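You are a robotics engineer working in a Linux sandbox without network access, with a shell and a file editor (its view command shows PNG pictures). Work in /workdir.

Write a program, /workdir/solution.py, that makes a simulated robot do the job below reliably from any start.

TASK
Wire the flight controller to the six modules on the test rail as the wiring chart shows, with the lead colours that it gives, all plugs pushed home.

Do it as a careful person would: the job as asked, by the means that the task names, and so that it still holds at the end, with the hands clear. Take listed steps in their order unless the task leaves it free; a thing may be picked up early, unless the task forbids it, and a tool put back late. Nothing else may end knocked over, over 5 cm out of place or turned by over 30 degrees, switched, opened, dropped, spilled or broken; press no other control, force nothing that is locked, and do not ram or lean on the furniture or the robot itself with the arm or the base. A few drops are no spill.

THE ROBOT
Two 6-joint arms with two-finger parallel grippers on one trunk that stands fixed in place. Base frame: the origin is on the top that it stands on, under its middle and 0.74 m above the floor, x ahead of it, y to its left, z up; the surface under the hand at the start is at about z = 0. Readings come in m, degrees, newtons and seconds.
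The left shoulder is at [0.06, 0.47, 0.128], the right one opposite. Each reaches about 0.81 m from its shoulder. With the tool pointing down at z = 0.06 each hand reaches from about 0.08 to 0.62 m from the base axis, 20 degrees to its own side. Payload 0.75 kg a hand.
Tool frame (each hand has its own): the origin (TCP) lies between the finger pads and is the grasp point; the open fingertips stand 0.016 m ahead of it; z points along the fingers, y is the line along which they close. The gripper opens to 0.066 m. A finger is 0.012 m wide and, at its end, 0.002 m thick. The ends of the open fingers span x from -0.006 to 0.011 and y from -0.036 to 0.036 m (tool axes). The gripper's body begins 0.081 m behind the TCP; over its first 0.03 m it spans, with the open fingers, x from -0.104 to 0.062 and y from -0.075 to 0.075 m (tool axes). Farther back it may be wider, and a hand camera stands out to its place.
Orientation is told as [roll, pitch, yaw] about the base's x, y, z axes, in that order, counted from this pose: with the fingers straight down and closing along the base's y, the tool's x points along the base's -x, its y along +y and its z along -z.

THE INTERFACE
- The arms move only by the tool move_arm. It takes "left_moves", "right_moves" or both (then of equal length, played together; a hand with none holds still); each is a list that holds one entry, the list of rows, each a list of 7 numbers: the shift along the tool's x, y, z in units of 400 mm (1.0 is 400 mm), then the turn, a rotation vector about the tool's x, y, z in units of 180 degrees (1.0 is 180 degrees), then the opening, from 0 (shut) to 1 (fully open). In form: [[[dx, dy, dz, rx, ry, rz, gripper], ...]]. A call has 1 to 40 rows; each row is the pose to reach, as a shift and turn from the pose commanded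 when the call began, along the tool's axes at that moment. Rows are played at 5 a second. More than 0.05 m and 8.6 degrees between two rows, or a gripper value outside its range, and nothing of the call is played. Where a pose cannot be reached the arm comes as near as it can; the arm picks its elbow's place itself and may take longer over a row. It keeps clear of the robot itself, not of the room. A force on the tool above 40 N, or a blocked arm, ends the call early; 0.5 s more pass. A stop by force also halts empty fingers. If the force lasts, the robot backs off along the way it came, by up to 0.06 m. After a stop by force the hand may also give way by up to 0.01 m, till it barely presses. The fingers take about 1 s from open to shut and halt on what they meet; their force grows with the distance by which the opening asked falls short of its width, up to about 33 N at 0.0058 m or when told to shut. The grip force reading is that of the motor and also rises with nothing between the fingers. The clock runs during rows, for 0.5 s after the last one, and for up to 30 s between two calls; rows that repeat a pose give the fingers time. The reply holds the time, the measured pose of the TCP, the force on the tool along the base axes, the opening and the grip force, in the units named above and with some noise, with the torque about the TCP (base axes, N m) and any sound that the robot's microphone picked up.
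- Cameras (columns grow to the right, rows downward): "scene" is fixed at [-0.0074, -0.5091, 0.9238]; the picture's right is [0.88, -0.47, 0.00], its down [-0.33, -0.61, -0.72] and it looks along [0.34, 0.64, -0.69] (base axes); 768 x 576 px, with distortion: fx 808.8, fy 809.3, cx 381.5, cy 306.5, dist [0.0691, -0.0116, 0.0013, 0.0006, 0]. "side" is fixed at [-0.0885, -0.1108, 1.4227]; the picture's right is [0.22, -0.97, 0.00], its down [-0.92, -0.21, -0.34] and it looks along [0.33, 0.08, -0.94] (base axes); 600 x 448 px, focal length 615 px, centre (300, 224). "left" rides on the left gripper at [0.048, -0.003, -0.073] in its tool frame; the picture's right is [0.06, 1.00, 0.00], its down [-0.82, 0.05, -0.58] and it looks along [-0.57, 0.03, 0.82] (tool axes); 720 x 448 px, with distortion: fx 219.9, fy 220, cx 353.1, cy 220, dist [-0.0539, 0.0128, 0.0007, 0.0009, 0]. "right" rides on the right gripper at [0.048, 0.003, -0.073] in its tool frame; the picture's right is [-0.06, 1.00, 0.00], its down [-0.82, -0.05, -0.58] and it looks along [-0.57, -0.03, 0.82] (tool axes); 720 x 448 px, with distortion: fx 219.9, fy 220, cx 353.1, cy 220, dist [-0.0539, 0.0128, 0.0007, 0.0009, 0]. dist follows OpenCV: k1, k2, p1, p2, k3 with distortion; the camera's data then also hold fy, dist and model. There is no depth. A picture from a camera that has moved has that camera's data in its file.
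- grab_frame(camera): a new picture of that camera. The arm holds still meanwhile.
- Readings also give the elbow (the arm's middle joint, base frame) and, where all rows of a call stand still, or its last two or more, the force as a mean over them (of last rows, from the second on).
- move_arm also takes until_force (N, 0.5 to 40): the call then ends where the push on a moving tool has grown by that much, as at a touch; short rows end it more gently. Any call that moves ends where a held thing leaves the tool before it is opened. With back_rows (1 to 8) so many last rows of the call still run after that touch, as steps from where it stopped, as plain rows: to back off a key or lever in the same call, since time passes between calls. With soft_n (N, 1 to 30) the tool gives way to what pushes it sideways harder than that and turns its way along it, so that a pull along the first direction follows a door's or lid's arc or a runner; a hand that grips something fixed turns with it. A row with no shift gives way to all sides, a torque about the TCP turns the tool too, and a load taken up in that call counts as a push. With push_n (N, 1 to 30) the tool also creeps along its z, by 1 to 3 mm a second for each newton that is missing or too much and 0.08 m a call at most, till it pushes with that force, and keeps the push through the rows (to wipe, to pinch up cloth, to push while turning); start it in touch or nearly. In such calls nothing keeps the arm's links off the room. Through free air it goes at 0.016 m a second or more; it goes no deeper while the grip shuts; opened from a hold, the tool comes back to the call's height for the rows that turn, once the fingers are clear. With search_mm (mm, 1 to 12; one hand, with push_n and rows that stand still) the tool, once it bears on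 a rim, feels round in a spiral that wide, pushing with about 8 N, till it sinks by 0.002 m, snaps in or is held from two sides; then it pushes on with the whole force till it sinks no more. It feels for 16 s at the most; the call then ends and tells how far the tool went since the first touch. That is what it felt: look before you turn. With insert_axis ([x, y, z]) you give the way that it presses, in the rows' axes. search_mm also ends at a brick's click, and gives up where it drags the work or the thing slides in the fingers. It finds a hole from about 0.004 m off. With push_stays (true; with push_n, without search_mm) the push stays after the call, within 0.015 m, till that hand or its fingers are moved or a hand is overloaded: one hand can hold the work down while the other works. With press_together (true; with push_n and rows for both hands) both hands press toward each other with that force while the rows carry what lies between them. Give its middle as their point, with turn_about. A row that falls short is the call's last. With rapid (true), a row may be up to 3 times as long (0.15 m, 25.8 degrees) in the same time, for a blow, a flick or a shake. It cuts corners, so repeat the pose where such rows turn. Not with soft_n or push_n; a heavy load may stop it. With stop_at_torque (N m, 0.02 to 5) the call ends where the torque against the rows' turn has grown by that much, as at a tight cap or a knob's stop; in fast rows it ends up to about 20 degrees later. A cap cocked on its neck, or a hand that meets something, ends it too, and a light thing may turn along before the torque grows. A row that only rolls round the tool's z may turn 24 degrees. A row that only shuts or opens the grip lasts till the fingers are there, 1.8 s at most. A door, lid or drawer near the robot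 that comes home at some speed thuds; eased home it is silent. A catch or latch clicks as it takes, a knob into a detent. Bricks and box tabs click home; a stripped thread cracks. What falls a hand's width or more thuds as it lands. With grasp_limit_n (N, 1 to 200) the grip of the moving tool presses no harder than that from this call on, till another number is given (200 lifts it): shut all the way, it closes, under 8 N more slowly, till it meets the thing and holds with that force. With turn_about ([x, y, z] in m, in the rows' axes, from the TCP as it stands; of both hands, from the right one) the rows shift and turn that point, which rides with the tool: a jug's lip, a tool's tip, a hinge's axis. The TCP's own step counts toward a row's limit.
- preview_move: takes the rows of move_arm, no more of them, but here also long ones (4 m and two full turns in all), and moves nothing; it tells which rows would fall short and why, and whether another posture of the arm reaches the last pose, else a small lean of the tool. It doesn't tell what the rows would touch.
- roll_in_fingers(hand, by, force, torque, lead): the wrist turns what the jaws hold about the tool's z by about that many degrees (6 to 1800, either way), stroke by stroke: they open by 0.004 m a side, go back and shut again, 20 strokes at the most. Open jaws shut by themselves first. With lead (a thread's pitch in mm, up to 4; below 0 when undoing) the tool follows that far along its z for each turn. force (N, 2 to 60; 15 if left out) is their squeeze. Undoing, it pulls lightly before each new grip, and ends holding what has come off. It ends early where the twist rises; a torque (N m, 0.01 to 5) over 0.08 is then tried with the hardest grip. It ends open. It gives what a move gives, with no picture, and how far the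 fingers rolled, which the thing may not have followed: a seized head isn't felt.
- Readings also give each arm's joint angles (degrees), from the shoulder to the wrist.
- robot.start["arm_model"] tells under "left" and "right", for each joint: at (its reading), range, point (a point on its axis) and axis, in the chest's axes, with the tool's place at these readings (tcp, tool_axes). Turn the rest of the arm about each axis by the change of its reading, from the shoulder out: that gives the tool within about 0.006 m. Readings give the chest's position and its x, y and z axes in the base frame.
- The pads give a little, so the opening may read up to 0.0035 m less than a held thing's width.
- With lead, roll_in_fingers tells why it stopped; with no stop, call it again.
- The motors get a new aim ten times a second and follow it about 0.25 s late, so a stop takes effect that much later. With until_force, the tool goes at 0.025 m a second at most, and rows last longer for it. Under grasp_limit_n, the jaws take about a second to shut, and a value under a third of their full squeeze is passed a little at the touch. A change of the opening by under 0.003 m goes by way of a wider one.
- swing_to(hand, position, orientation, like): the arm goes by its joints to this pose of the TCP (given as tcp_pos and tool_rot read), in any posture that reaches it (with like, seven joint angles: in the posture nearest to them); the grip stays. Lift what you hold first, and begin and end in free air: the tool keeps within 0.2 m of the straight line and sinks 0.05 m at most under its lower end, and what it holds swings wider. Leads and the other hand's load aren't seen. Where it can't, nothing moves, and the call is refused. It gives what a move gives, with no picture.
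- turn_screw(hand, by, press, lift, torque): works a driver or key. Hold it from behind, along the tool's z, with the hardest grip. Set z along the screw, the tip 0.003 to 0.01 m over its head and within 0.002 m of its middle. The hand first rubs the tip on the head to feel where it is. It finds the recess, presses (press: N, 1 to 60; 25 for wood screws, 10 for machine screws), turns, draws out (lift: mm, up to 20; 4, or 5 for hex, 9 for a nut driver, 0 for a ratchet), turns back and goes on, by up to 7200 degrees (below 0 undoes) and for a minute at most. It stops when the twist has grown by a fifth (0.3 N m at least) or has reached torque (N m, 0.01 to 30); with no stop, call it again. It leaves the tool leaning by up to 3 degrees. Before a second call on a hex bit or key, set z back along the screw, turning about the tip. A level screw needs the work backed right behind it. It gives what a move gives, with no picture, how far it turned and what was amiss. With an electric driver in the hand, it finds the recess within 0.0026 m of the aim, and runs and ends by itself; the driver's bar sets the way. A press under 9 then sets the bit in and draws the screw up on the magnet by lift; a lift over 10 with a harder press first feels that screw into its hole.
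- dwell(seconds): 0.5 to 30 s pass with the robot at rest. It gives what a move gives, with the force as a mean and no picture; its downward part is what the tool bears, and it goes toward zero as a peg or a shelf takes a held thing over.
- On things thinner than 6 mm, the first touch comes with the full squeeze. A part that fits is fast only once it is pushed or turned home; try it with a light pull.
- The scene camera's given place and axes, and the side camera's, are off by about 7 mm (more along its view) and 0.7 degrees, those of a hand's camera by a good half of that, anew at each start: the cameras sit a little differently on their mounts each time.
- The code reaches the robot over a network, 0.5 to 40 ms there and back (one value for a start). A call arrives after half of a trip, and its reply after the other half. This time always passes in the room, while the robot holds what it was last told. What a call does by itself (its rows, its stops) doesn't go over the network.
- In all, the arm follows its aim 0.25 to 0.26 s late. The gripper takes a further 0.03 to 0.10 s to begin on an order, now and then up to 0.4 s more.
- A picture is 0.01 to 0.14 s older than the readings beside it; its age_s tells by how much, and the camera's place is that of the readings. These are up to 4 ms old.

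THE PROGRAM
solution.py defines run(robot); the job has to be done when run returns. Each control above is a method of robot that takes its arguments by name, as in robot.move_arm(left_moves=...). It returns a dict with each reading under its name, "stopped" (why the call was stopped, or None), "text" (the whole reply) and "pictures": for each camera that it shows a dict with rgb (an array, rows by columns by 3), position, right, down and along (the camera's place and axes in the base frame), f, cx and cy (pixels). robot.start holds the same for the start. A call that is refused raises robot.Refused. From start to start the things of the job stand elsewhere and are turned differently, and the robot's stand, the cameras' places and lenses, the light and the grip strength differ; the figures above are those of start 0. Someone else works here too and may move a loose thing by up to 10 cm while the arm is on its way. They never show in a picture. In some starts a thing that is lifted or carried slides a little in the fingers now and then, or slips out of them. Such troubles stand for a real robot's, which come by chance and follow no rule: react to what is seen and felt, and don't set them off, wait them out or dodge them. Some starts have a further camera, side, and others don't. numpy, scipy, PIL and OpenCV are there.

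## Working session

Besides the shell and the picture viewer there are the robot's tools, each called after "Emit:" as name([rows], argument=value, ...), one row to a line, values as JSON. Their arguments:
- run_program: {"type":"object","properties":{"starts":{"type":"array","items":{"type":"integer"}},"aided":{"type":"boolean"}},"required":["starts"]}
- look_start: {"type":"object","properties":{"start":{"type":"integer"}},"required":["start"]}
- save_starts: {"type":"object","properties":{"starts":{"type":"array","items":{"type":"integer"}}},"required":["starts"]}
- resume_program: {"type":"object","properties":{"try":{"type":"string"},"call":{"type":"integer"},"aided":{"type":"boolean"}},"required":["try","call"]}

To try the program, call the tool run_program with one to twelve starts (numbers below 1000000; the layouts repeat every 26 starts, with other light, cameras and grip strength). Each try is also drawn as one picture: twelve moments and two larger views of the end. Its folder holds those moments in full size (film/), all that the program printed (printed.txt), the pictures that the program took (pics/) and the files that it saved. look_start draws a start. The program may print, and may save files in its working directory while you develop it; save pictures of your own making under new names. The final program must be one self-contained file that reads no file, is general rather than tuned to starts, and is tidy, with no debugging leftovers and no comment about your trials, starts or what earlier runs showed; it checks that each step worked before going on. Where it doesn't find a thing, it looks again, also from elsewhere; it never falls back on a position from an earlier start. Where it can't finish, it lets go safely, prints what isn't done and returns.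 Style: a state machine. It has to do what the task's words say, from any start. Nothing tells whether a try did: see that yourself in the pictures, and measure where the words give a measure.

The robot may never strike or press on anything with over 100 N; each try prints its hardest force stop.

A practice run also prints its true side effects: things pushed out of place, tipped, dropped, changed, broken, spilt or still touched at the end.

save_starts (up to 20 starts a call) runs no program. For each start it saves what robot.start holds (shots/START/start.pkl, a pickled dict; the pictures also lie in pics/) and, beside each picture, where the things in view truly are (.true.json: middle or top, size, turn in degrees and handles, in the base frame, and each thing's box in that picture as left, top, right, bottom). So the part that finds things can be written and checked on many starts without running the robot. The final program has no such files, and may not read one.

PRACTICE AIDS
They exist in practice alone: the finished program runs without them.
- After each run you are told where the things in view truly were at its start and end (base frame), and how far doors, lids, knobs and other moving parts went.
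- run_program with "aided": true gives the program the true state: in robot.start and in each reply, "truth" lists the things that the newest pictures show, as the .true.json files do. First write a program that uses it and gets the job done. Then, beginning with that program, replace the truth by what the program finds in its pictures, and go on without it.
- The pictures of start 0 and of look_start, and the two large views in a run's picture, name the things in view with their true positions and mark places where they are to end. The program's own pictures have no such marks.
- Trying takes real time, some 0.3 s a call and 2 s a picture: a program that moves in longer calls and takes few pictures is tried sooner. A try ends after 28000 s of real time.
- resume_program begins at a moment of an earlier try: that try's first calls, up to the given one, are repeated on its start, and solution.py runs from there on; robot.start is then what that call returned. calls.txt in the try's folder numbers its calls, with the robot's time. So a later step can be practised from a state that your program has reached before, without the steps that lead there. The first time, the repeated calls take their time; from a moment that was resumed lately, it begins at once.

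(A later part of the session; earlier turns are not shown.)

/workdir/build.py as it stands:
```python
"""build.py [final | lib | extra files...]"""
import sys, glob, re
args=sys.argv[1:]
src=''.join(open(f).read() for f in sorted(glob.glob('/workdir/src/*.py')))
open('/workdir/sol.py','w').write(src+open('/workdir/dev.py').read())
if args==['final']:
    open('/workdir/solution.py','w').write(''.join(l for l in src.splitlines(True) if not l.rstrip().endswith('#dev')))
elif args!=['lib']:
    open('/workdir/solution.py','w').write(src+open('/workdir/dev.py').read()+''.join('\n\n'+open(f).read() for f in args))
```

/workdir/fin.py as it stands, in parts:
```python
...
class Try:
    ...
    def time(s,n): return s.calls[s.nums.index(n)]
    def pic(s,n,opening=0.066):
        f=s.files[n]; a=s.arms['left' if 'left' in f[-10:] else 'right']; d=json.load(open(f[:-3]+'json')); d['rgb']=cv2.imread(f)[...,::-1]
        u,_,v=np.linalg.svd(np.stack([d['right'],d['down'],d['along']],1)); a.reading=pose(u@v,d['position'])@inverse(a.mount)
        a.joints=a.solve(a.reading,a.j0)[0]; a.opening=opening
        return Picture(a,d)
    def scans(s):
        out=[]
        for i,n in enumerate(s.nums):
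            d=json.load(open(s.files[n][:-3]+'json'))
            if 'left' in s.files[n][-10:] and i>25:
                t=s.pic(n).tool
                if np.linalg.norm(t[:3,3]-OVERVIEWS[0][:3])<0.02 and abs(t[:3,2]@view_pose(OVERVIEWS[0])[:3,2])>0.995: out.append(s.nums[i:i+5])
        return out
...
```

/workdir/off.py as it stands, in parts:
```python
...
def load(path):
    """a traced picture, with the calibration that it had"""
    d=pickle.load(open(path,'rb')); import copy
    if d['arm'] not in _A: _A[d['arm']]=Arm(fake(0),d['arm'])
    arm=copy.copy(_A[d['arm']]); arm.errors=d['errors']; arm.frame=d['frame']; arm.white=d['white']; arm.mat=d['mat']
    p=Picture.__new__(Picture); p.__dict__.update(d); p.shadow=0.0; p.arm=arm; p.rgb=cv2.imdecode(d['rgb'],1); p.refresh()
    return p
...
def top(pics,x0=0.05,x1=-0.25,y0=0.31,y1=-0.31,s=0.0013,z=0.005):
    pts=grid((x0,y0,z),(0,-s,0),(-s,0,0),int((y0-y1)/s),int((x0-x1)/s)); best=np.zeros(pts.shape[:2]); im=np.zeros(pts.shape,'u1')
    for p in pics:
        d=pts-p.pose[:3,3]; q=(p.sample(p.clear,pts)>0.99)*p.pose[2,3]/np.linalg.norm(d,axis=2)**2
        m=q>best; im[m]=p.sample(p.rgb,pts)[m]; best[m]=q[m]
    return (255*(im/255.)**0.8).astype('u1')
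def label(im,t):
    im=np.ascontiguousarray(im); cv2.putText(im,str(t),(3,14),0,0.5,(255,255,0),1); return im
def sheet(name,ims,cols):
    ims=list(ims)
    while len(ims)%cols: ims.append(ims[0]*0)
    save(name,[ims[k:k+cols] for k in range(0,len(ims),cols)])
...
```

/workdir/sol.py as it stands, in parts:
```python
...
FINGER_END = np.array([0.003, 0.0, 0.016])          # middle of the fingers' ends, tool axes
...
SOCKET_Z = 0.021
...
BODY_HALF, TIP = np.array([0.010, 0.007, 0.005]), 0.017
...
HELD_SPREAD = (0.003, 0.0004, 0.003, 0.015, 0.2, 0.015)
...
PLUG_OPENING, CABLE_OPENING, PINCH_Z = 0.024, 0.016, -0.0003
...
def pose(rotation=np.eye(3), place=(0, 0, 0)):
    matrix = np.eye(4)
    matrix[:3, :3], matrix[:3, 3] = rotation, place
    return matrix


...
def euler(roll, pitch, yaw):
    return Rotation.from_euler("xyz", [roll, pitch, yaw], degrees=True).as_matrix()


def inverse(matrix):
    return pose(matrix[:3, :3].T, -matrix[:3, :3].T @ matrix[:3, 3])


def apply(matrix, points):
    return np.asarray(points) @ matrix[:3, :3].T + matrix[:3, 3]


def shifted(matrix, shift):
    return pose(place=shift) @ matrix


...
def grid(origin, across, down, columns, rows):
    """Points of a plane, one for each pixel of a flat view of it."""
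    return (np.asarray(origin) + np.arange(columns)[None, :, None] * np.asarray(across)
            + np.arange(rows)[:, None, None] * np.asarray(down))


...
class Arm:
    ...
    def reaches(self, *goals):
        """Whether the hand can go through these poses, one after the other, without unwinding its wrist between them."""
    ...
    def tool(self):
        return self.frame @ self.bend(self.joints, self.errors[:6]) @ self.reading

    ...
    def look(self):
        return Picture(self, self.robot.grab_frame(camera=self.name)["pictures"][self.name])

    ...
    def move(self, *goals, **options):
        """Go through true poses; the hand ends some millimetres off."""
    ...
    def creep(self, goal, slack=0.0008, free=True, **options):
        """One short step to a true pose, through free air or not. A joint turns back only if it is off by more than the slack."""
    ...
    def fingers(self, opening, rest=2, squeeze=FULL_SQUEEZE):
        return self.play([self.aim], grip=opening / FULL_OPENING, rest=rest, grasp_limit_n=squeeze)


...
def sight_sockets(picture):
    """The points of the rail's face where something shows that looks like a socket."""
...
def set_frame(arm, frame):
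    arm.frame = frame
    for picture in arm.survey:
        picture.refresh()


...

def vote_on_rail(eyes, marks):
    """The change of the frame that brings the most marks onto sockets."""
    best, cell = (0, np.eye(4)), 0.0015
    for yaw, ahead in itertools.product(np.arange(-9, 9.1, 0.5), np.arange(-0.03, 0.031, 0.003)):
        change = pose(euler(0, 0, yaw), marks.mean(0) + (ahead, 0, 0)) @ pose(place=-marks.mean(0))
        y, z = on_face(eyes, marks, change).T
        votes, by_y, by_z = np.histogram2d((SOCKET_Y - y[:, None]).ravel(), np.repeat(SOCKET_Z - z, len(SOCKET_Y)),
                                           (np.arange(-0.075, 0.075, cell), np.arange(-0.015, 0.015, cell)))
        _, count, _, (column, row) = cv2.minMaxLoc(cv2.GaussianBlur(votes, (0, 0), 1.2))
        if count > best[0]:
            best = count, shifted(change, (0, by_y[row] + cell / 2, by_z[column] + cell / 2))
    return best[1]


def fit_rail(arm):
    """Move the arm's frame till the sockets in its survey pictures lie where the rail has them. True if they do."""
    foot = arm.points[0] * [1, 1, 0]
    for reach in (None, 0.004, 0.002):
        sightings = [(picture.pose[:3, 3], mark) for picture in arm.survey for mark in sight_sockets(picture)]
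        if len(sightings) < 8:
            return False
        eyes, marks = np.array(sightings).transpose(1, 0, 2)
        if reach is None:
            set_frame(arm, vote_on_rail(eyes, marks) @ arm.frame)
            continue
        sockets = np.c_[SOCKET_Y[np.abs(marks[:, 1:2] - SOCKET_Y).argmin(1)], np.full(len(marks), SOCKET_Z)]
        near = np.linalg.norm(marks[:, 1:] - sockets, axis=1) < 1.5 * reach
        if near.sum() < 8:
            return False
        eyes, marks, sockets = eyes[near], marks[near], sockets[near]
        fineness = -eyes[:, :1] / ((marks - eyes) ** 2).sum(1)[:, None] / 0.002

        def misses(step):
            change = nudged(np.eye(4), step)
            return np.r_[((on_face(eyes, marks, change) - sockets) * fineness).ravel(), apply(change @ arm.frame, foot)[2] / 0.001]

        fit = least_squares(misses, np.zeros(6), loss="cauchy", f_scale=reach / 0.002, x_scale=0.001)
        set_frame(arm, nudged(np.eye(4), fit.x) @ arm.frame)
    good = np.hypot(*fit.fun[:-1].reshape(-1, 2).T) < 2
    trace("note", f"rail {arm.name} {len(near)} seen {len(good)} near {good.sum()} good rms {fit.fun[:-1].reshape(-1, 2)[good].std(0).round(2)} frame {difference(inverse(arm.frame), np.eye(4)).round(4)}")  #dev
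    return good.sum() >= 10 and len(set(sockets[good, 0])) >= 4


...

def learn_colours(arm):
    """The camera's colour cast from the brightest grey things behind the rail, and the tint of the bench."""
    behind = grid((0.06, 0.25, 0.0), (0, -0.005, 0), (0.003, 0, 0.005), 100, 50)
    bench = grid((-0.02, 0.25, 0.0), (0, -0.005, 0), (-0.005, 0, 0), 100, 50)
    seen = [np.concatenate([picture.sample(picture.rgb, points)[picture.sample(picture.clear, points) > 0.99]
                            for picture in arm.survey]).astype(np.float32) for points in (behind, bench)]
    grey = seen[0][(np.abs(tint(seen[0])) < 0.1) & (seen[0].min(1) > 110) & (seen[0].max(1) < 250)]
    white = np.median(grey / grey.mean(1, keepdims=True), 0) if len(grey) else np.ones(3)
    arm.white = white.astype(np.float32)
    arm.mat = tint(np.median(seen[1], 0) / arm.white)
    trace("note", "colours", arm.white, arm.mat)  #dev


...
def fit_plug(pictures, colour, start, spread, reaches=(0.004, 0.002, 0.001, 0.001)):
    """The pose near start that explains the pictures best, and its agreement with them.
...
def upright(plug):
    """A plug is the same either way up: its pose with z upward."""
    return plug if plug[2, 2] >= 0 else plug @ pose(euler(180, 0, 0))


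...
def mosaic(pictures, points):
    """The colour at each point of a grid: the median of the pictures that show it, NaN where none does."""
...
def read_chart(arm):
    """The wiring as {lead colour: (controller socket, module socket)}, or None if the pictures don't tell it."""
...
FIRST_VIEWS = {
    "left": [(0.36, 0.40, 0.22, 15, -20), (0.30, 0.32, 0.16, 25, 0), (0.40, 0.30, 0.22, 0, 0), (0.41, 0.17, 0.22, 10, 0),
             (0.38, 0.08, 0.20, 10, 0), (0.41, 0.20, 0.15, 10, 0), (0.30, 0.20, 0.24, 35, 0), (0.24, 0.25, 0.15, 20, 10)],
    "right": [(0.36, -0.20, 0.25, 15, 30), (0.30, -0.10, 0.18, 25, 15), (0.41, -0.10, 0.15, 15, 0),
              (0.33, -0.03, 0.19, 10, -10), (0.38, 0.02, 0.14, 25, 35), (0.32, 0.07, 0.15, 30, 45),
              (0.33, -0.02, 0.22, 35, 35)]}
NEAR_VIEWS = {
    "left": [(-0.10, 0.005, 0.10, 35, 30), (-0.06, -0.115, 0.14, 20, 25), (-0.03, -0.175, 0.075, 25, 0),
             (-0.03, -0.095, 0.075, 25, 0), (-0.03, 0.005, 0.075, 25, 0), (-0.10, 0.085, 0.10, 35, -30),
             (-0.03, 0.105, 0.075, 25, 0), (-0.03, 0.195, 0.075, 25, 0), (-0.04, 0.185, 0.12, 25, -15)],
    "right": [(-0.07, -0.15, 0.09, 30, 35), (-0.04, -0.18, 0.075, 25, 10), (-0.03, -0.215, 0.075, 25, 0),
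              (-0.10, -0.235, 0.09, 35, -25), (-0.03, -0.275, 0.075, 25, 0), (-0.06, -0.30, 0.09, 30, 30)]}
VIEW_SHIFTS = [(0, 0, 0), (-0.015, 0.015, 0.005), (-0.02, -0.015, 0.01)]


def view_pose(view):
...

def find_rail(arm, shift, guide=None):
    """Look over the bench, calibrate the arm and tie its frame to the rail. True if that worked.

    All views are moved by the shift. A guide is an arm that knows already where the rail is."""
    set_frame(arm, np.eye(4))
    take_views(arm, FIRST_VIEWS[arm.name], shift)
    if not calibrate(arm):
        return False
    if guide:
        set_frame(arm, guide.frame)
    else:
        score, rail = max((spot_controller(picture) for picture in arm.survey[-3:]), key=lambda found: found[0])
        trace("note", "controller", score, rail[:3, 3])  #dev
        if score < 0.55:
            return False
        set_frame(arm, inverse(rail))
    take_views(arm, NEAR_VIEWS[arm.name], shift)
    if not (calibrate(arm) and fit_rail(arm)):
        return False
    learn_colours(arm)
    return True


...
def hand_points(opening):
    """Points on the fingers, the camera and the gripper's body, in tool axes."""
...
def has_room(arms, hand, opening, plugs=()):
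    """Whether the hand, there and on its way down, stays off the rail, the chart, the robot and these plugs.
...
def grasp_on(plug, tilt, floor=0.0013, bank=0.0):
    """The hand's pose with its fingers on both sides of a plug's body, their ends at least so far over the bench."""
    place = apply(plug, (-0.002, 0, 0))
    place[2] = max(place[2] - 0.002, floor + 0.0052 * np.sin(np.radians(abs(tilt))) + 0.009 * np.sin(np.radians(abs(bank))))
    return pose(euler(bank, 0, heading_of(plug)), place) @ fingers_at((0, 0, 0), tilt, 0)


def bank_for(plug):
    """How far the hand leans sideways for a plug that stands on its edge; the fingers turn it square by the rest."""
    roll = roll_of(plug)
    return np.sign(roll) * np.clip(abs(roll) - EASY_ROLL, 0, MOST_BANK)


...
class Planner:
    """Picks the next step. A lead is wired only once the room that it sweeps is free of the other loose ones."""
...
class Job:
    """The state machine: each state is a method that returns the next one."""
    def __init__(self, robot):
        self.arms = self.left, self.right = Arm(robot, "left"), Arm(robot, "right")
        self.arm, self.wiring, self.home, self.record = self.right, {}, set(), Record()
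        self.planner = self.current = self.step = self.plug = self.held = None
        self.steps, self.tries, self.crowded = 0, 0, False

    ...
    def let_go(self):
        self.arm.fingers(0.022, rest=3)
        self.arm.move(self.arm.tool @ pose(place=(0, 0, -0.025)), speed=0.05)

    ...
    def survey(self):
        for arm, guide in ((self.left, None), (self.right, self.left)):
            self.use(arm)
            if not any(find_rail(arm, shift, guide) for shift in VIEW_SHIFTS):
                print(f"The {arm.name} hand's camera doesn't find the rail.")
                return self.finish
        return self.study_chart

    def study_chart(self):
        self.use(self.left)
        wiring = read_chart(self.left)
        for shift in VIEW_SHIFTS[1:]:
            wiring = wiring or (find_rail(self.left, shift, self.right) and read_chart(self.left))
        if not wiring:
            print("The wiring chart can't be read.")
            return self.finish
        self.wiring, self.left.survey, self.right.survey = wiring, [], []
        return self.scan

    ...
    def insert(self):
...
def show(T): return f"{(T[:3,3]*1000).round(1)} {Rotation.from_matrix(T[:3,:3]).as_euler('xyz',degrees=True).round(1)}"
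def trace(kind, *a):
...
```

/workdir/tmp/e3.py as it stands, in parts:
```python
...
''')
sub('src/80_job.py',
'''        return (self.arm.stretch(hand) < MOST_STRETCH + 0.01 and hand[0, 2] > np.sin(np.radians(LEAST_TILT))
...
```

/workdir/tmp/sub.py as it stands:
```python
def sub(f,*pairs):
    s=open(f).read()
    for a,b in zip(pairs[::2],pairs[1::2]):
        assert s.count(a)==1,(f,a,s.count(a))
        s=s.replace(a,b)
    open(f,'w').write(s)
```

View /workdir/tmp/a.png

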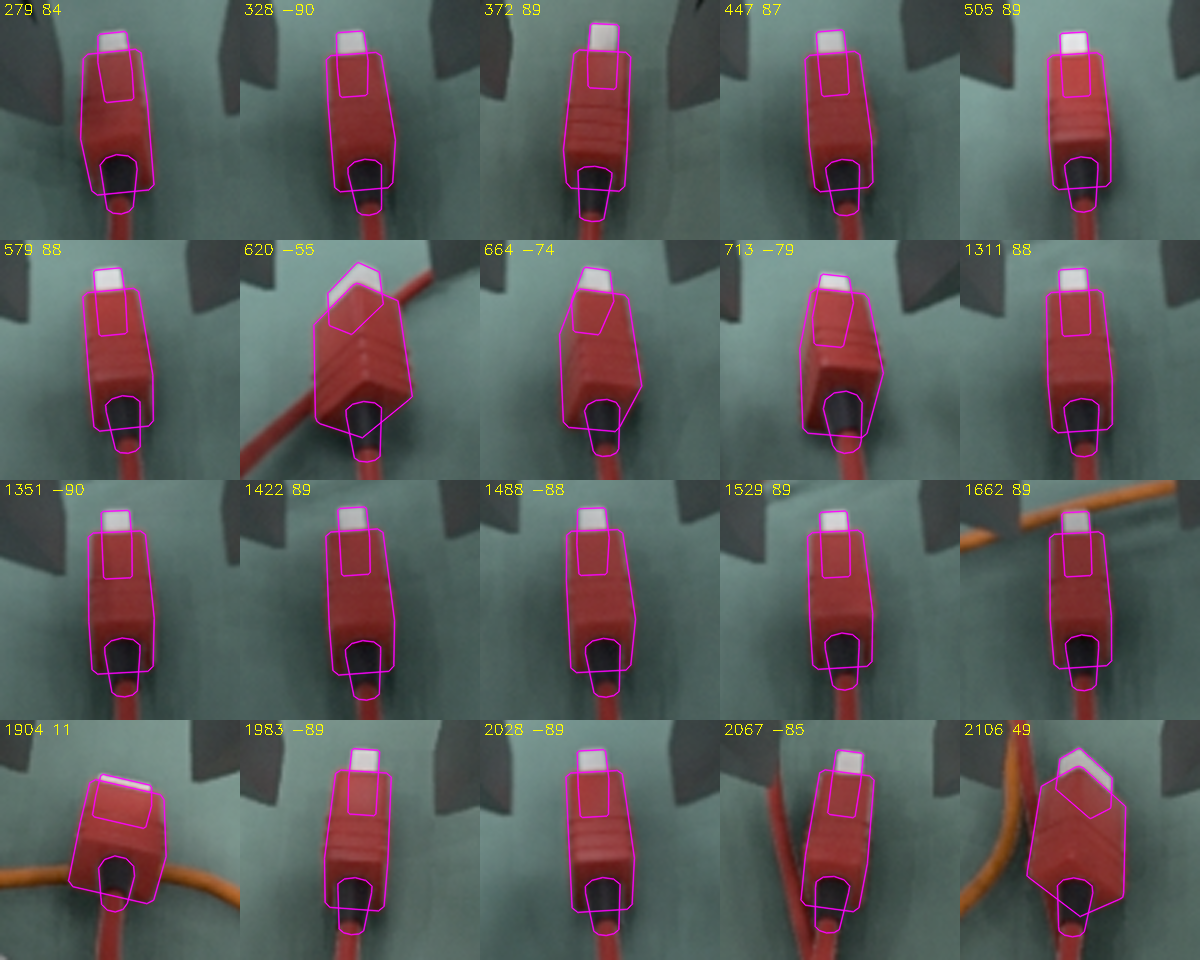

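View /workdir/tmp/b.png

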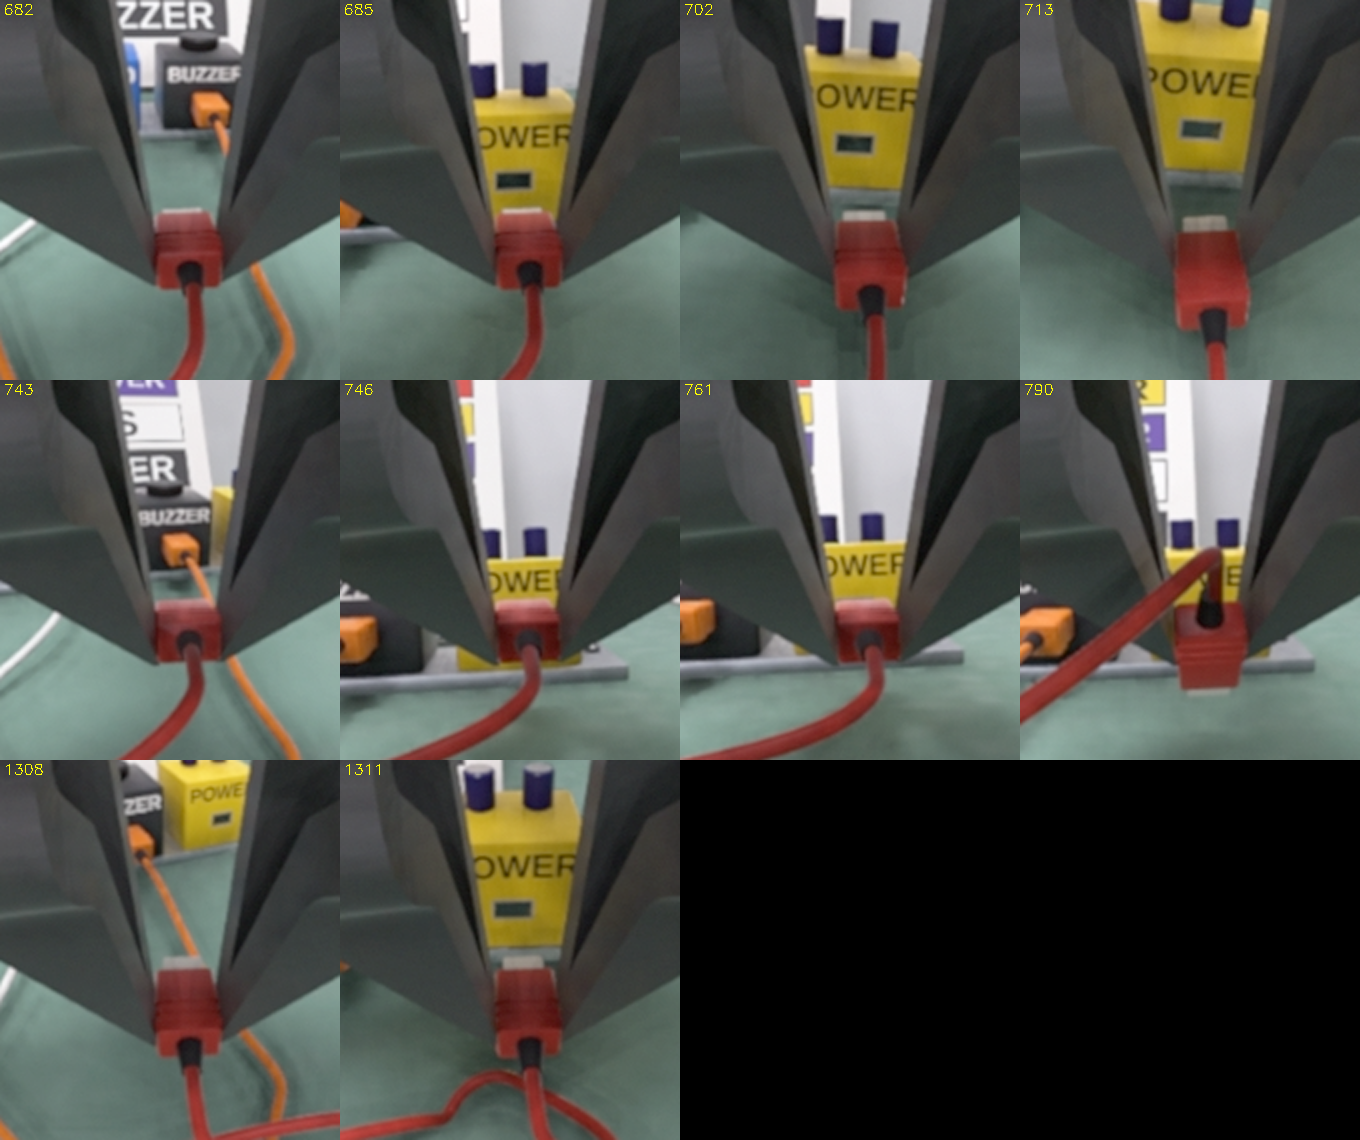

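```bash
cd /workdir && cat > tmp/t_312b.py <<'E'
from fin import *
ims=[]
for run,st,ks in ((40,312,range(0,8)),(38,260,range(0,8))):
    T=Try(run,st); T.nums=[n for n in T.nums if n<400]; sc=T.scans()
    ims+=[label(top([T.pic(n) for n in sc[k]],x0=0.03,x1=-0.42,y0=0.2,y1=-0.33,s=0.0015),f'{st} {sc[k][0]}') for k in ks]
sheet('a',ims,4)
E
cat > tmp/t_247b.py <<'E'
from fin import *
T=Try(40,247)
ns=[n for n in T.nums if 'right' in T.files[n][-10:] and n>680]
for n in ns:
    p=T.pic(n,0.0133); p.shadow=0.35
    if np.linalg.norm(p.tool[:3,3]-(-0.05,-0.245,0.035))>0.02: continue
    plug,s=max((fit_plug([p],'red',p.tool@pose(euler(180,-m,180),(0.001,0,0.017)),HELD_SPREAD) for m in (5,12,20,28,35)),key=lambda f:f[1])
    m=[((k-(0,-0.245,0.021))*1000).round(1) for k in sight_sockets(p) if abs(k[1]+0.245)<0.01]
    print(n,'tip',((apply(plug,(TIP,0,0))-(0,-0.245,0.021))*1000).round(1),'held',show(inverse(p.tool)@plug),round(s,2),'socket',m)
E
./py tmp/t_312b.py & ./py tmp/t_247b.py; wait
```

```text
685 tip [-23.6  -1.1  -1.3] held [-1.3  0.3 17.4] [ 180.   -25.6 -179.8] 0.85 socket [array([  0. ,  -4.9, -34. ])]
702 tip [-30.5  -1.9  -9. ] held [ 3.4  0.4 15.7] [-180.   -16.  -179.5] 0.97 socket []
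713 tip [-31.6   0.1  -7.3] held [ 8.3  0.6 14. ] [ 179.9   -7.9 -179.8] 0.98 socket []
746 tip [-24.1   0.1   4.3] held [-0.5  0.2 17.7] [ 179.9  -48.6 -179.8] 0.66 socket []
761 tip [-25.8  -1.4  -0.9] held [-0.8  0.2 18.1] [ 179.9  -48.4 -179.7] 0.69 socket []
790 tip [-32.6   2.8  13.6] held [ 2.3  0.3 18.5] [ 180.   -12.1 -179.8] 0.43 socket []
848 tip [-20.6  -1.9  -0.1] held [-0.7  0.2 17.3] [ 179.9  -30.9 -179.8] 0.91 socket []
865 tip [-29.    3.2  -6.8] held [ 1.1  0.2 15.3] [-180.   -17.5 -179.6] 0.95 socket [array([ 0. , -0.5, -0.2])]
881 tip [-27.4   1.5 -12. ] held [ 2.9  0.4 13.3] [ 179.9  -13.6 -179.4] 0.98 socket [array([ 0. ,  0.2, -0.6]), array([  0. ,  -3.5, -23.7])]
897 tip [-28.8   1.4  -9.8] held [ 6.5  0.2 15.2] [ 179.9  -27.4 -179.9] 0.78 socket [array([ 0. , -0.2, -0.7])]
932 tip [-27.5   0.7  -4. ] held [ 0.2  0.2 18. ] [ 179.6  -48.8 -179.6] 0.79 socket []
955 tip [-28.7   3.4  -2.8] held [-0.6  0.2 17.4] [ 179.8  -27.8 -179.6] 0.88 socket [array([ 0. , -0.6, -0.2])]
971 tip [-26.7  -2.7 -16.6] held [ 1.   0.2 14.9] [ 179.9  -23.5 -179.5] 0.91 socket [array([  0. ,  -6.9, -23.1])]
987 tip [-32.4  -4.7 -17.3] held [ 3.1  0.4 14.9] [ 179.9  -19.3 -179.4] 0.95 socket []
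1032 tip [-26.2   1.6   0.1] held [-0.7  0.2 18.2] [ 179.9  -34.  -179.8] 0.89 socket [array([ 0. , -0.1, -0.2])]
1049 tip [-33.5   1.8  -4.3] held [ 2.7  0.4 14.6] [ 180.   -10.9 -179.2] 0.98 socket [array([ 0. ,  0.3, -0.3])]
1071 tip [-33.2   2.9 -10.6] held [ 6.6  0.3 15.8] [ 179.8  -32.3 -179.7] 0.82 socket [array([ 0. , -0. , -0.8])]
1088 tip [-25.2   1.   -4.5] held [ 6.1  0.1 16.5] [ 179.9  -21.3 -180. ] 0.79 socket [array([ 0. , -0.2,  0.2])]
1104 tip [-24.1   1.1  -5.2] held [ 5.9  0.2 16.8] [ 179.8  -28.6 -179.6] 0.6 socket [array([ 0. , -0. , -0.8])]
1241 tip [-24.3  -0.8  -1.2] held [-2.1  0.1 18.3] [-179.9  -11.4  180. ] 0.89 socket []
1251 tip [-35.6   3.5 -10.4] held [ 2.   0.  17.8] [ 180.  -51. -180.] 0.58 socket [array([ 0. , -0.2, -0.8])]
1311 tip [-25.5  -1.6   0.4] held [ 0.4  0.5 15.5] [ 179.9   -8.7 -179.4] 0.95 socket []
```

View /workdir/tmp/a.png

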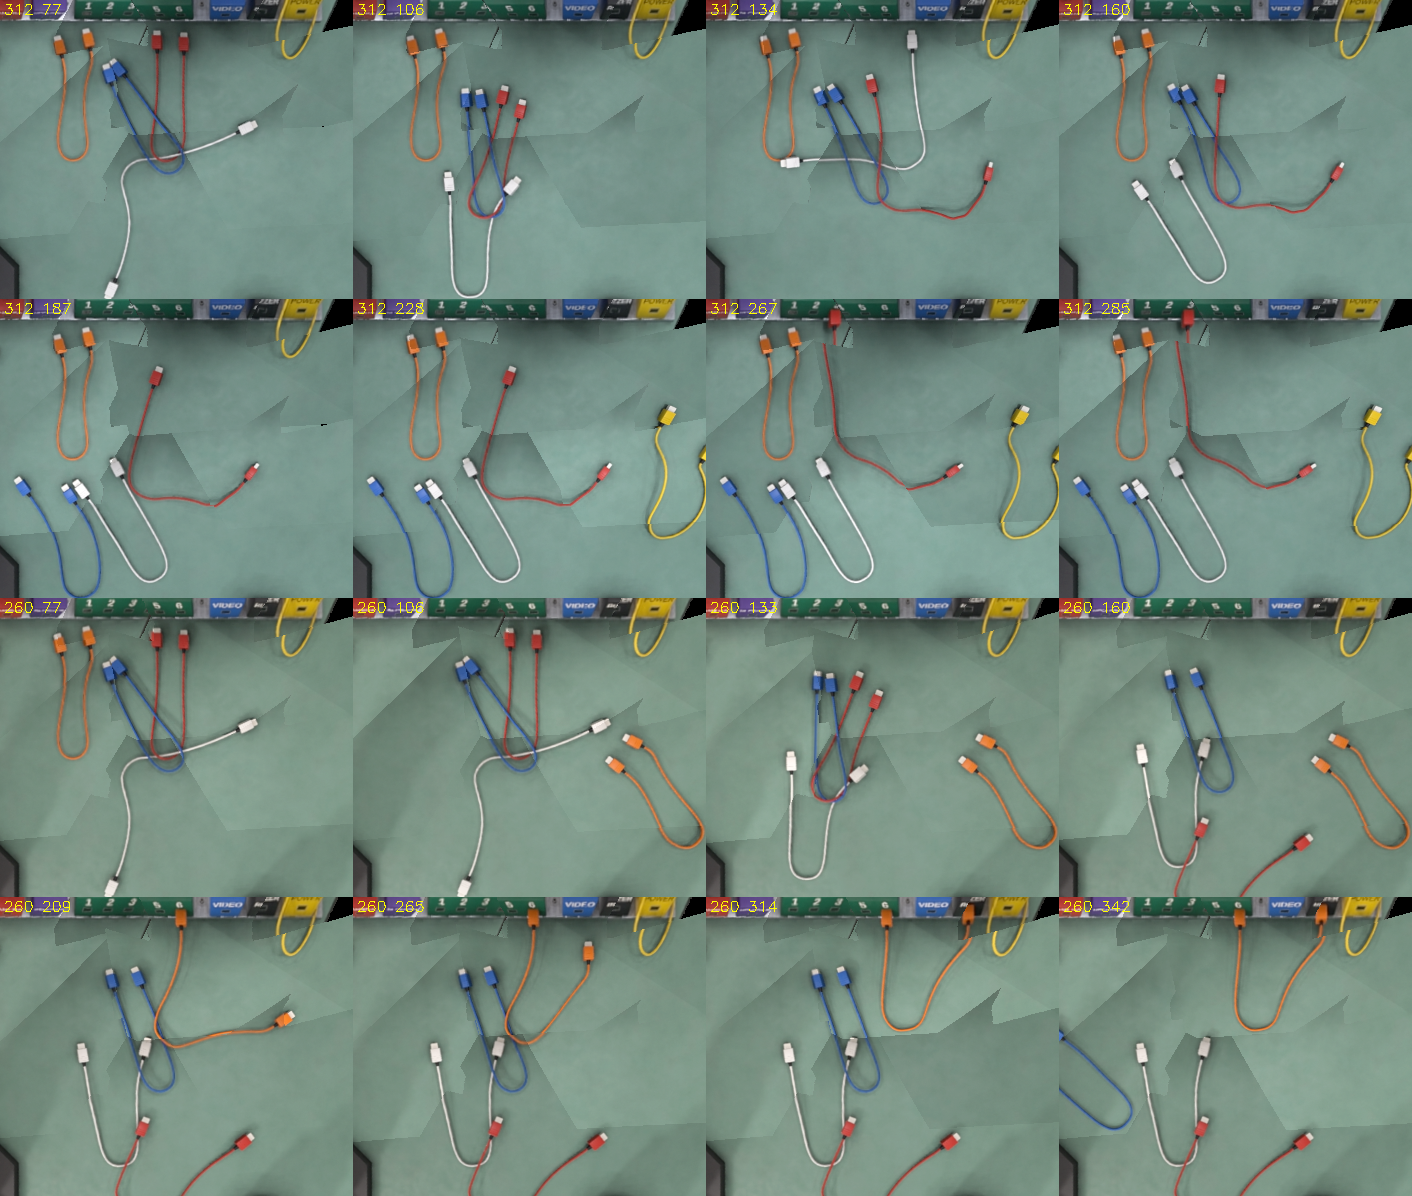

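```bash
cd /workdir/src && cat > ../tmp/ed.py <<'E'
import sys; sys.path.insert(0,'/workdir/tmp')
from sub import sub
sub('50_rail.py','''def vote_on_rail(eyes, marks):
    """The change of the frame that brings the most marks onto sockets."""''','''def vote_on_rail(eyes, marks, span):
    """The change of the frame, within a span along the rail, that brings the most marks onto sockets."""''',
'np.arange(-0.075, 0.075, cell)','np.arange(-span, span, cell)',
'def fit_rail(arm):','def fit_rail(arm, span=0.075):',
'vote_on_rail(eyes, marks) @','vote_on_rail(eyes, marks, span) @')
sub('70_survey.py','''def find_rail(''','''def slip_between(arm, guide):
    """How far an arm's frame has to move along the rail till the modules' colours lie where the guide sees them."""
    size = 0.002
    points = grid((0, 0, SOCKET_Z + 0.017), (0, -size, 0), (0, 0, -size), 170, 14)
    mine, theirs = (mosaic([picture for picture in each.survey if picture.pose[2, 3] < 0.2], points) for each in (arm, guide))
    return size * min(range(-45, 46), key=lambda cells: np.nanmean(np.abs(mine - np.roll(theirs, cells, 1))))


def find_rail(''','''    learn_colours(arm)
    return True
''','''    learn_colours(arm)
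    slip = slip_between(arm, guide) if guide else 0.0
    trace("note", "slip", slip)  #dev
    if abs(slip) > MOST_SLIP:                       # the sockets all look alike
        set_frame(arm, shifted(arm.frame, (0, slip, 0)))
        if not fit_rail(arm, MOST_SLIP):
            return False
        learn_colours(arm)
    return not guide or abs(slip_between(arm, guide)) <= MOST_SLIP
''','''VIEW_SHIFTS = [(0, 0, 0), (-0.015, 0.015, 0.005), (-0.02, -0.015, 0.01)]
''','''VIEW_SHIFTS = [(0, 0, 0), (-0.015, 0.015, 0.005), (-0.02, -0.015, 0.01)]
MOST_SLIP = 0.0135
''')
sub('80_job.py','''for shift in VIEW_SHIFTS):
                print''','''for shift in VIEW_SHIFTS[self.surveys:]):
                print''','''        for shift in VIEW_SHIFTS[1:]:
            wiring = wiring or (find_rail(self.left, shift, self.right) and read_chart(self.left))
        if not wiring:
''','''        self.surveys += 1
        if not wiring and self.surveys < len(VIEW_SHIFTS):
            return self.survey
        if not wiring:
''','self.steps, self.tries, self.crowded = 0, 0, False','self.surveys, self.steps, self.tries, self.crowded = 0, 0, 0, False')
E
python3 ../tmp/ed.py && cd .. && python3 build.py lib && cat src/55_colour.py | sed -n 1,30p; nproc; cat > tmp/t_slip.py <<'E'
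from fin import *
import sol, io, contextlib
for d in sys.argv[1:]:
    run,st=map(int,re.findall(r'\d+',d)[:2])
    with contextlib.redirect_stdout(io.StringIO()):
        T=Try(run,st); L,R=T.arms['left'],T.arms['right']
        for a in (L,R): a.survey=[T.pic(x) for x in [x for x in T.nums if a.name in T.files[x][-10:]][:len(FIRST_VIEWS[a.name])+len(NEAR_VIEWS[a.name])]]
        F=R.frame.copy(); out=[]
        pts=grid((0,0,SOCKET_Z+0.017),(0,-0.002,0),(0,0,-0.002),170,14)
        for dy in (0,0.055,-0.056):
            set_frame(R,shifted(F,(0,dy,0))); ok=fit_rail(R,0.006) if dy else True; learn_colours(R)
            m,t=(mosaic([p for p in e.survey if p.pose[2,3]<0.2],pts) for e in (R,L)); c=np.array([np.nanmean(np.abs(m-np.roll(t,k,1))) for k in range(-45,46)])
            s=slip_between(R,L); far=c[np.abs(np.arange(-45,46)*0.002-s)>0.0135].min()
            if abs(s)>MOST_SLIP: set_frame(R,shifted(R.frame,(0,s,0))); ok=fit_rail(R,MOST_SLIP)
            out.append(f"{s*1000:.0f} ({c.min():.0f}/{far:.0f}) {bool(ok)} {np.linalg.norm(apply(R.frame@inverse(F),(0,-.245,.021))-(0,-.245,.021))*1000:.1f}")
    print(st,' | '.join(out),flush=True)
E
ls -d runs/03[5-8]*/pics runs/040*/pics | wc -l; ls -d runs/040*/pics runs/038*/pics runs/037*/pics | timeout 200 xargs -P $(nproc) -n 2 ./py tmp/t_slip.py
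```

```text
# --------------------------------------------------------------------------- colours

def ramp(value, low, high):
    return np.clip((value - low) / (high - low), 0, 1)


def tint(rgb):
    """Colour without brightness as a complex number: 0 for grey, its angle the hue."""
    rgb = np.asarray(rgb, np.float32) + 2
    red, green, blue = np.moveaxis(rgb / rgb.sum(-1, keepdims=True), -1, 0)
    return (red - (green + blue) / 2) + 1j * np.float32(0.866) * (green - blue)


def shades(picture):
    """For each pixel, how surely it shows each paint, something white or of metal, or something black."""
    if picture.layers is None:
        rgb = picture.rgb / picture.arm.white
        smooth = cv2.GaussianBlur(rgb, (0, 0), 0.5)
        colour, light = tint(smooth), smooth.mean(2)
        mat = picture.arm.mat
        is_mat = (np.abs(colour - mat) < 0.45 * abs(mat)) * picture.clear
        coarse = [cv2.resize(layer, None, fx=1 / 8, fy=1 / 8, interpolation=cv2.INTER_AREA) for layer in (light * is_mat, is_mat)]
        near, weight = [cv2.GaussianBlur(layer, (0, 0), 1.5) + 0.02 * cv2.GaussianBlur(layer, (0, 0), 10) for layer in coarse]
        light = light / cv2.resize((near + 1e-3) / (weight + 1e-5), light.shape[::-1])
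        layers = {}
        for name, (paint, spread) in PAINTS.items():
            share = (colour - 0.6 * mat) / (tint(paint) - 0.6 * mat)
            stray = np.abs(np.degrees(np.angle(share))) / spread
2
32
233 0 (10/27) True 0.0 | -54 (21/30) True 0.0 | 54 (20/34) True 0.0
231 0 (16/30) True 0.0 | -54 (26/32) True 0.1 | 56 (25/36) True 0.1
234 0 (12/24) True 0.0 | -56 (21/26) True 0.0 | 56 (21/31) True 0.0
232 0 (13/28) True 0.0 | -54 (22/30) True 0.0 | 56 (22/36) True 0.0
235 0 (20/30) True 0.0 | -54 (26/31) True 0.0 | 56 (27/37) True 0.0
237 0 (12/26) True 0.0 | -54 (21/29) True 0.0 | 56 (19/33) True 0.0
236 0 (11/27) True 0.0 | -54 (22/30) True 0.0 | 56 (20/35) True 0.0
238 0 (26/38) True 0.0 | -54 (34/39) True 0.0 | 56 (35/46) True 0.0
242 0 (11/27) True 0.0 | -56 (21/28) True 0.0 | 54 (21/34) True 0.0
239 0 (11/26) True 0.0 | -54 (21/28) True 0.0 | 56 (20/34) True 0.0
243 0 (17/29) True 0.0 | -54 (27/34) True 0.0 | 56 (20/32) True 0.0
240 0 (14/25) True 0.0 | -54 (22/27) True 0.0 | 54 (22/31) True 0.0
244 0 (11/24) True 0.0 | -54 (21/28) True 0.0 | 56 (17/31) True 0.0
260 0 (13/29) True 0.0 | -54 (24/32) True 0.0 | 56 (23/38) True 0.0
286 0 (9/24) True 0.0 | -54 (19/27) True 0.0 | 56 (19/31) True 0.0
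245 0 (16/27) True 0.0 | -56 (24/30) True 0.0 | 56 (20/30) True 0.0
248 0 (11/27) True 0.0 | -54 (23/30) True 0.0 | 56 (20/35) True 0.0
246 0 (15/31) True 0.0 | -54 (27/34) True 0.0 | 56 (27/40) True 0.0
247 0 (9/27) True 0.0 | -54 (21/31) True 0.0 | 54 (21/36) True 0.0
249 0 (11/29) True 0.0 | -54 (22/32) True 0.0 | 56 (22/36) True 0.0
252 0 (11/24) True 0.0 | -54 (22/28) True 0.0 | 56 (19/30) True 0.0
250 0 (11/25) True 0.0 | -54 (22/29) True 0.0 | 56 (20/30) True 0.0
312 0 (12/26) True 0.0 | -54 (22/29) True 0.0 | 56 (22/33) True 0.0
251 0 (12/30) True 0.0 | -54 (25/33) True 0.0 | 54 (23/38) True 0.0
```

```bash
cd /workdir && python3 - <<'E'
import sys; sys.path.insert(0,'/workdir/tmp')
from sub import sub
sub('src/70_survey.py','np.nanmean(np.abs(mine - np.roll(theirs, cells, 1))))','np.nanstd(mine - np.roll(theirs, cells, 1), (0, 1)).sum())')
sub('tmp/t_slip.py','np.nanmean(np.abs(m-np.roll(t,k,1)))','np.nanstd(m-np.roll(t,k,1),(0,1)).sum()')
E
python3 build.py lib; ls -d runs/040*/pics runs/038*/pics runs/037*/pics | timeout 200 xargs -P 2 -n 6 ./py tmp/t_slip.py
cat > tmp/x_side.py <<'E'
_WAYS = iter([(0, 55), (0, -55), (0, 80), (0, -80), (0, 55), (0, -55)])
_next = Planner.next_step
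Planner.next_step = lambda self, colours, current: _next(self, [c for c in colours if c == 'red'], current)
_scan, _setback = Job.scan, Job.setback
def scan(self):
    return self.finish if {2, 11} <= self.home or self.steps > 8 else _scan(self)
def setback(self, why):
    if "on its side" not in why:
        return _setback(self, why)
    self.record.awkward.clear()
    return self.turn_over
def turn_over(self):
    arm, take = self.arm, self.step
    print("roll", show(self.plug), arm.name, take.tilt)
    plug = upright(self.plug @ pose(euler(90, 0, 0)))
    hand = grasp_on(plug, take.tilt, 0.0013, bank_for(plug))
    for height in (0.017, 0.011, 0.005, 0.001):
        arm.creep(shifted(hand, (0, 0, height)))
    arm.fingers(0, rest=4)
    _, bank = next(_WAYS, (0, 55))
    hand = grasp_on(plug, take.tilt, bank=bank)
    hand = shifted(hand, (0, 0, max(0, 0.008 - apply(hand, hand_points(PLUG_OPENING))[:, 2].min())))
    ok = arm.reaches(hand), has_room(self.arms, hand, PLUG_OPENING)
    print("   opening", arm.opening, "bank", bank, ok, "z", apply(hand, FINGER_END)[2].round(3))
    if all(ok):
        arm.move(shifted(arm.tool, (0, 0, 0.03)), shifted(hand, (0, 0, 0.02)), hand, speed=0.06, rest=2)
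        arm.look()
    self.let_go()
    arm.look()
    return self.scan
Job.scan, Job.setback, Job.turn_over = scan, setback, turn_over
def run(robot):
    job = Job(robot)
    c = pickle.load(open('/workdir/tmp/fin_40_312.pkl','rb'))
    for arm in job.arms: arm.__dict__.update(c[arm.name])
    job.wiring = dict(white=(0,9),yellow=(1,7),red=(2,11),green=(3,8),blue=(4,6),orange=(5,10)); job.home = {2}; job.arm = job.left
    job.run(job.scan)
E
python3 build.py tmp/x_side.py; ./py - <<'E'
from fin import *
T=Try(40,312); print(T.time(253),T.time(267),T.time(269))
E
```

```text
231 0 (53/119) True 0.0 | -56 (98/121) True 0.0 | 56 (97/140) True 0.1
237 0 (52/115) True 0.0 | -54 (85/118) True 0.0 | 56 (84/133) True 0.0
232 0 (50/121) True 0.0 | -56 (92/123) True 0.0 | 56 (86/138) True 0.0
238 0 (64/134) True 0.0 | -54 (113/140) True 0.0 | 56 (107/156) True 0.0
233 0 (46/119) True 0.0 | -54 (93/125) True 0.0 | 54 (91/136) True 0.0
239 0 (48/117) True 0.0 | -54 (94/125) True 0.0 | 56 (83/135) True 0.0
234 0 (48/103) True 0.0 | -56 (85/104) True 0.0 | 56 (84/121) True 0.0
240 0 (48/103) True 0.0 | -54 (85/107) True 0.0 | 54 (82/118) True 0.0
235 0 (56/110) True 0.0 | -54 (88/116) True 0.0 | 56 (83/127) True 0.0
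242 0 (46/118) True 0.0 | -56 (92/121) True 0.0 | 54 (87/134) True 0.0
236 0 (52/122) True 0.0 | -54 (97/128) True 0.0 | 56 (91/142) True 0.0
243 0 (54/119) True 0.0 | -54 (91/123) True 0.0 | 56 (82/132) True 0.0
244 0 (50/110) True 0.0 | -54 (90/119) True 0.0 | 56 (74/122) True 0.0
248 0 (52/124) True 0.0 | -54 (101/130) True 0.0 | 56 (91/142) True 0.0
245 0 (49/110) True 0.0 | -56 (81/107) True 0.0 | 56 (79/122) True 0.0
249 0 (53/132) True 0.0 | -56 (99/132) True 0.0 | 56 (94/149) True 0.0
260 0 (56/132) True 0.0 | -54 (103/138) True 0.0 | 56 (94/150) True 0.0
250 0 (45/110) True 0.0 | -54 (91/116) True 0.0 | 56 (91/127) True 0.0
286 0 (47/109) True 0.0 | -54 (86/114) True 0.0 | 56 (82/127) True 0.0
251 0 (58/137) True 0.0 | -54 (112/144) True 0.0 | 54 (100/152) True 0.0
246 0 (63/137) True 0.0 | -54 (116/144) True 0.0 | 56 (110/161) True 0.0
252 0 (48/103) True 0.0 | -54 (94/113) True 0.0 | 56 (81/121) True 0.0
247 0 (51/127) True 0.0 | -54 (98/130) True 0.0 | 54 (96/144) True 0.0
312 0 (51/113) True 0.0 | -54 (94/117) True 0.0 | 56 (100/137) True 0.0
(220, 297.0) (233, 311.8) (235, 313.9)
```

Emit:
resume_program(try="040_start312", call=232)

```text
start 312: the program ran to its end; ended at 652 s after 235 calls; force stops 0; side effects: none; picture: runs/041_start312/film.png
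truly, at the start (base frame, m): blue signal lead middle [0.308, 0.17, 0.005]; blue signal plug middle [0.389, 0.229, 0.005], turned -71.0 degrees; blue signal plug middle [0.399, 0.214, 0.005], turned -52.0 degrees; yellow signal lead middle [0.479, -0.048, 0.023]; yellow signal plug middle [0.564, -0.054, 0.005], turned -130.0 degrees; yellow signal plug middle [0.562, -0.094, 0.006], turned -132.0 degrees; green signal lead middle [0.342, 0.481, 0.002]; green signal plug middle [0.439, 0.444, 0.005], turned -123.0 degrees; green signal plug middle [0.415, 0.407, 0.005], turned -123.0 degrees; white signal lead middle [0.222, 0.163, 0.003]; white signal plug middle [0.31, 0.024, 0.005], turned -155.0 degrees; white signal plug middle [0.07, 0.225, 0.005], turned 67.0 degrees; orange signal lead middle [0.337, 0.281, 0.002]; orange signal plug middle [0.431, 0.303, 0.005], turned -76.0 degrees; orange signal plug middle [0.442, 0.26, 0.005], turned -76.0 degrees; red signal lead middle [0.337, 0.14, 0.003]
truly, at the end (base frame, m): blue signal lead middle [0.123, 0.285, 0.002]; blue signal plug middle [0.22, 0.357, 0.005], turned -54.0 degrees; blue signal plug middle [0.208, 0.287, 0.005], turned -57.0 degrees; yellow signal lead middle [0.321, 0.402, 0.011]; yellow signal plug middle [0.421, 0.382, 0.007], turned -134.0 degrees; yellow signal plug middle [0.387, 0.339, 0.007], turned -138.0 degrees; green signal lead middle [0.342, 0.481, 0.002]; green signal plug middle [0.439, 0.444, 0.005], turned -123.0 degrees; green signal plug middle [0.415, 0.407, 0.005], turned -123.0 degrees; white signal lead middle [0.145, 0.191, 0.003]; white signal plug middle [0.247, 0.216, 0.005], turned 118.0 degrees; white signal plug middle [0.216, 0.27, 0.005], turned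 126.0 degrees; orange signal lead middle [0.337, 0.281, 0.002]; orange signal plug middle [0.431, 0.303, 0.005], turned -76.0 degrees; orange signal plug middle [0.442, 0.26, 0.005], turned -76.0 degrees; red signal lead middle [0.247, -0.028, 0.009]
roll [-227.2 -169.9    6.5] [ 84.   -0.8 -54.8] right 20
   opening 0.0087 bank 55 (True, np.True_) z 0.037
red lead: the fingers didn't get its plug squarely
red lead: the fingers didn't get its plug squarely
red lead: the fingers didn't get its plug squarely
red lead: a plug is no longer home
Not wired: the white, yellow, orange, red, green, blue lead(s).
```

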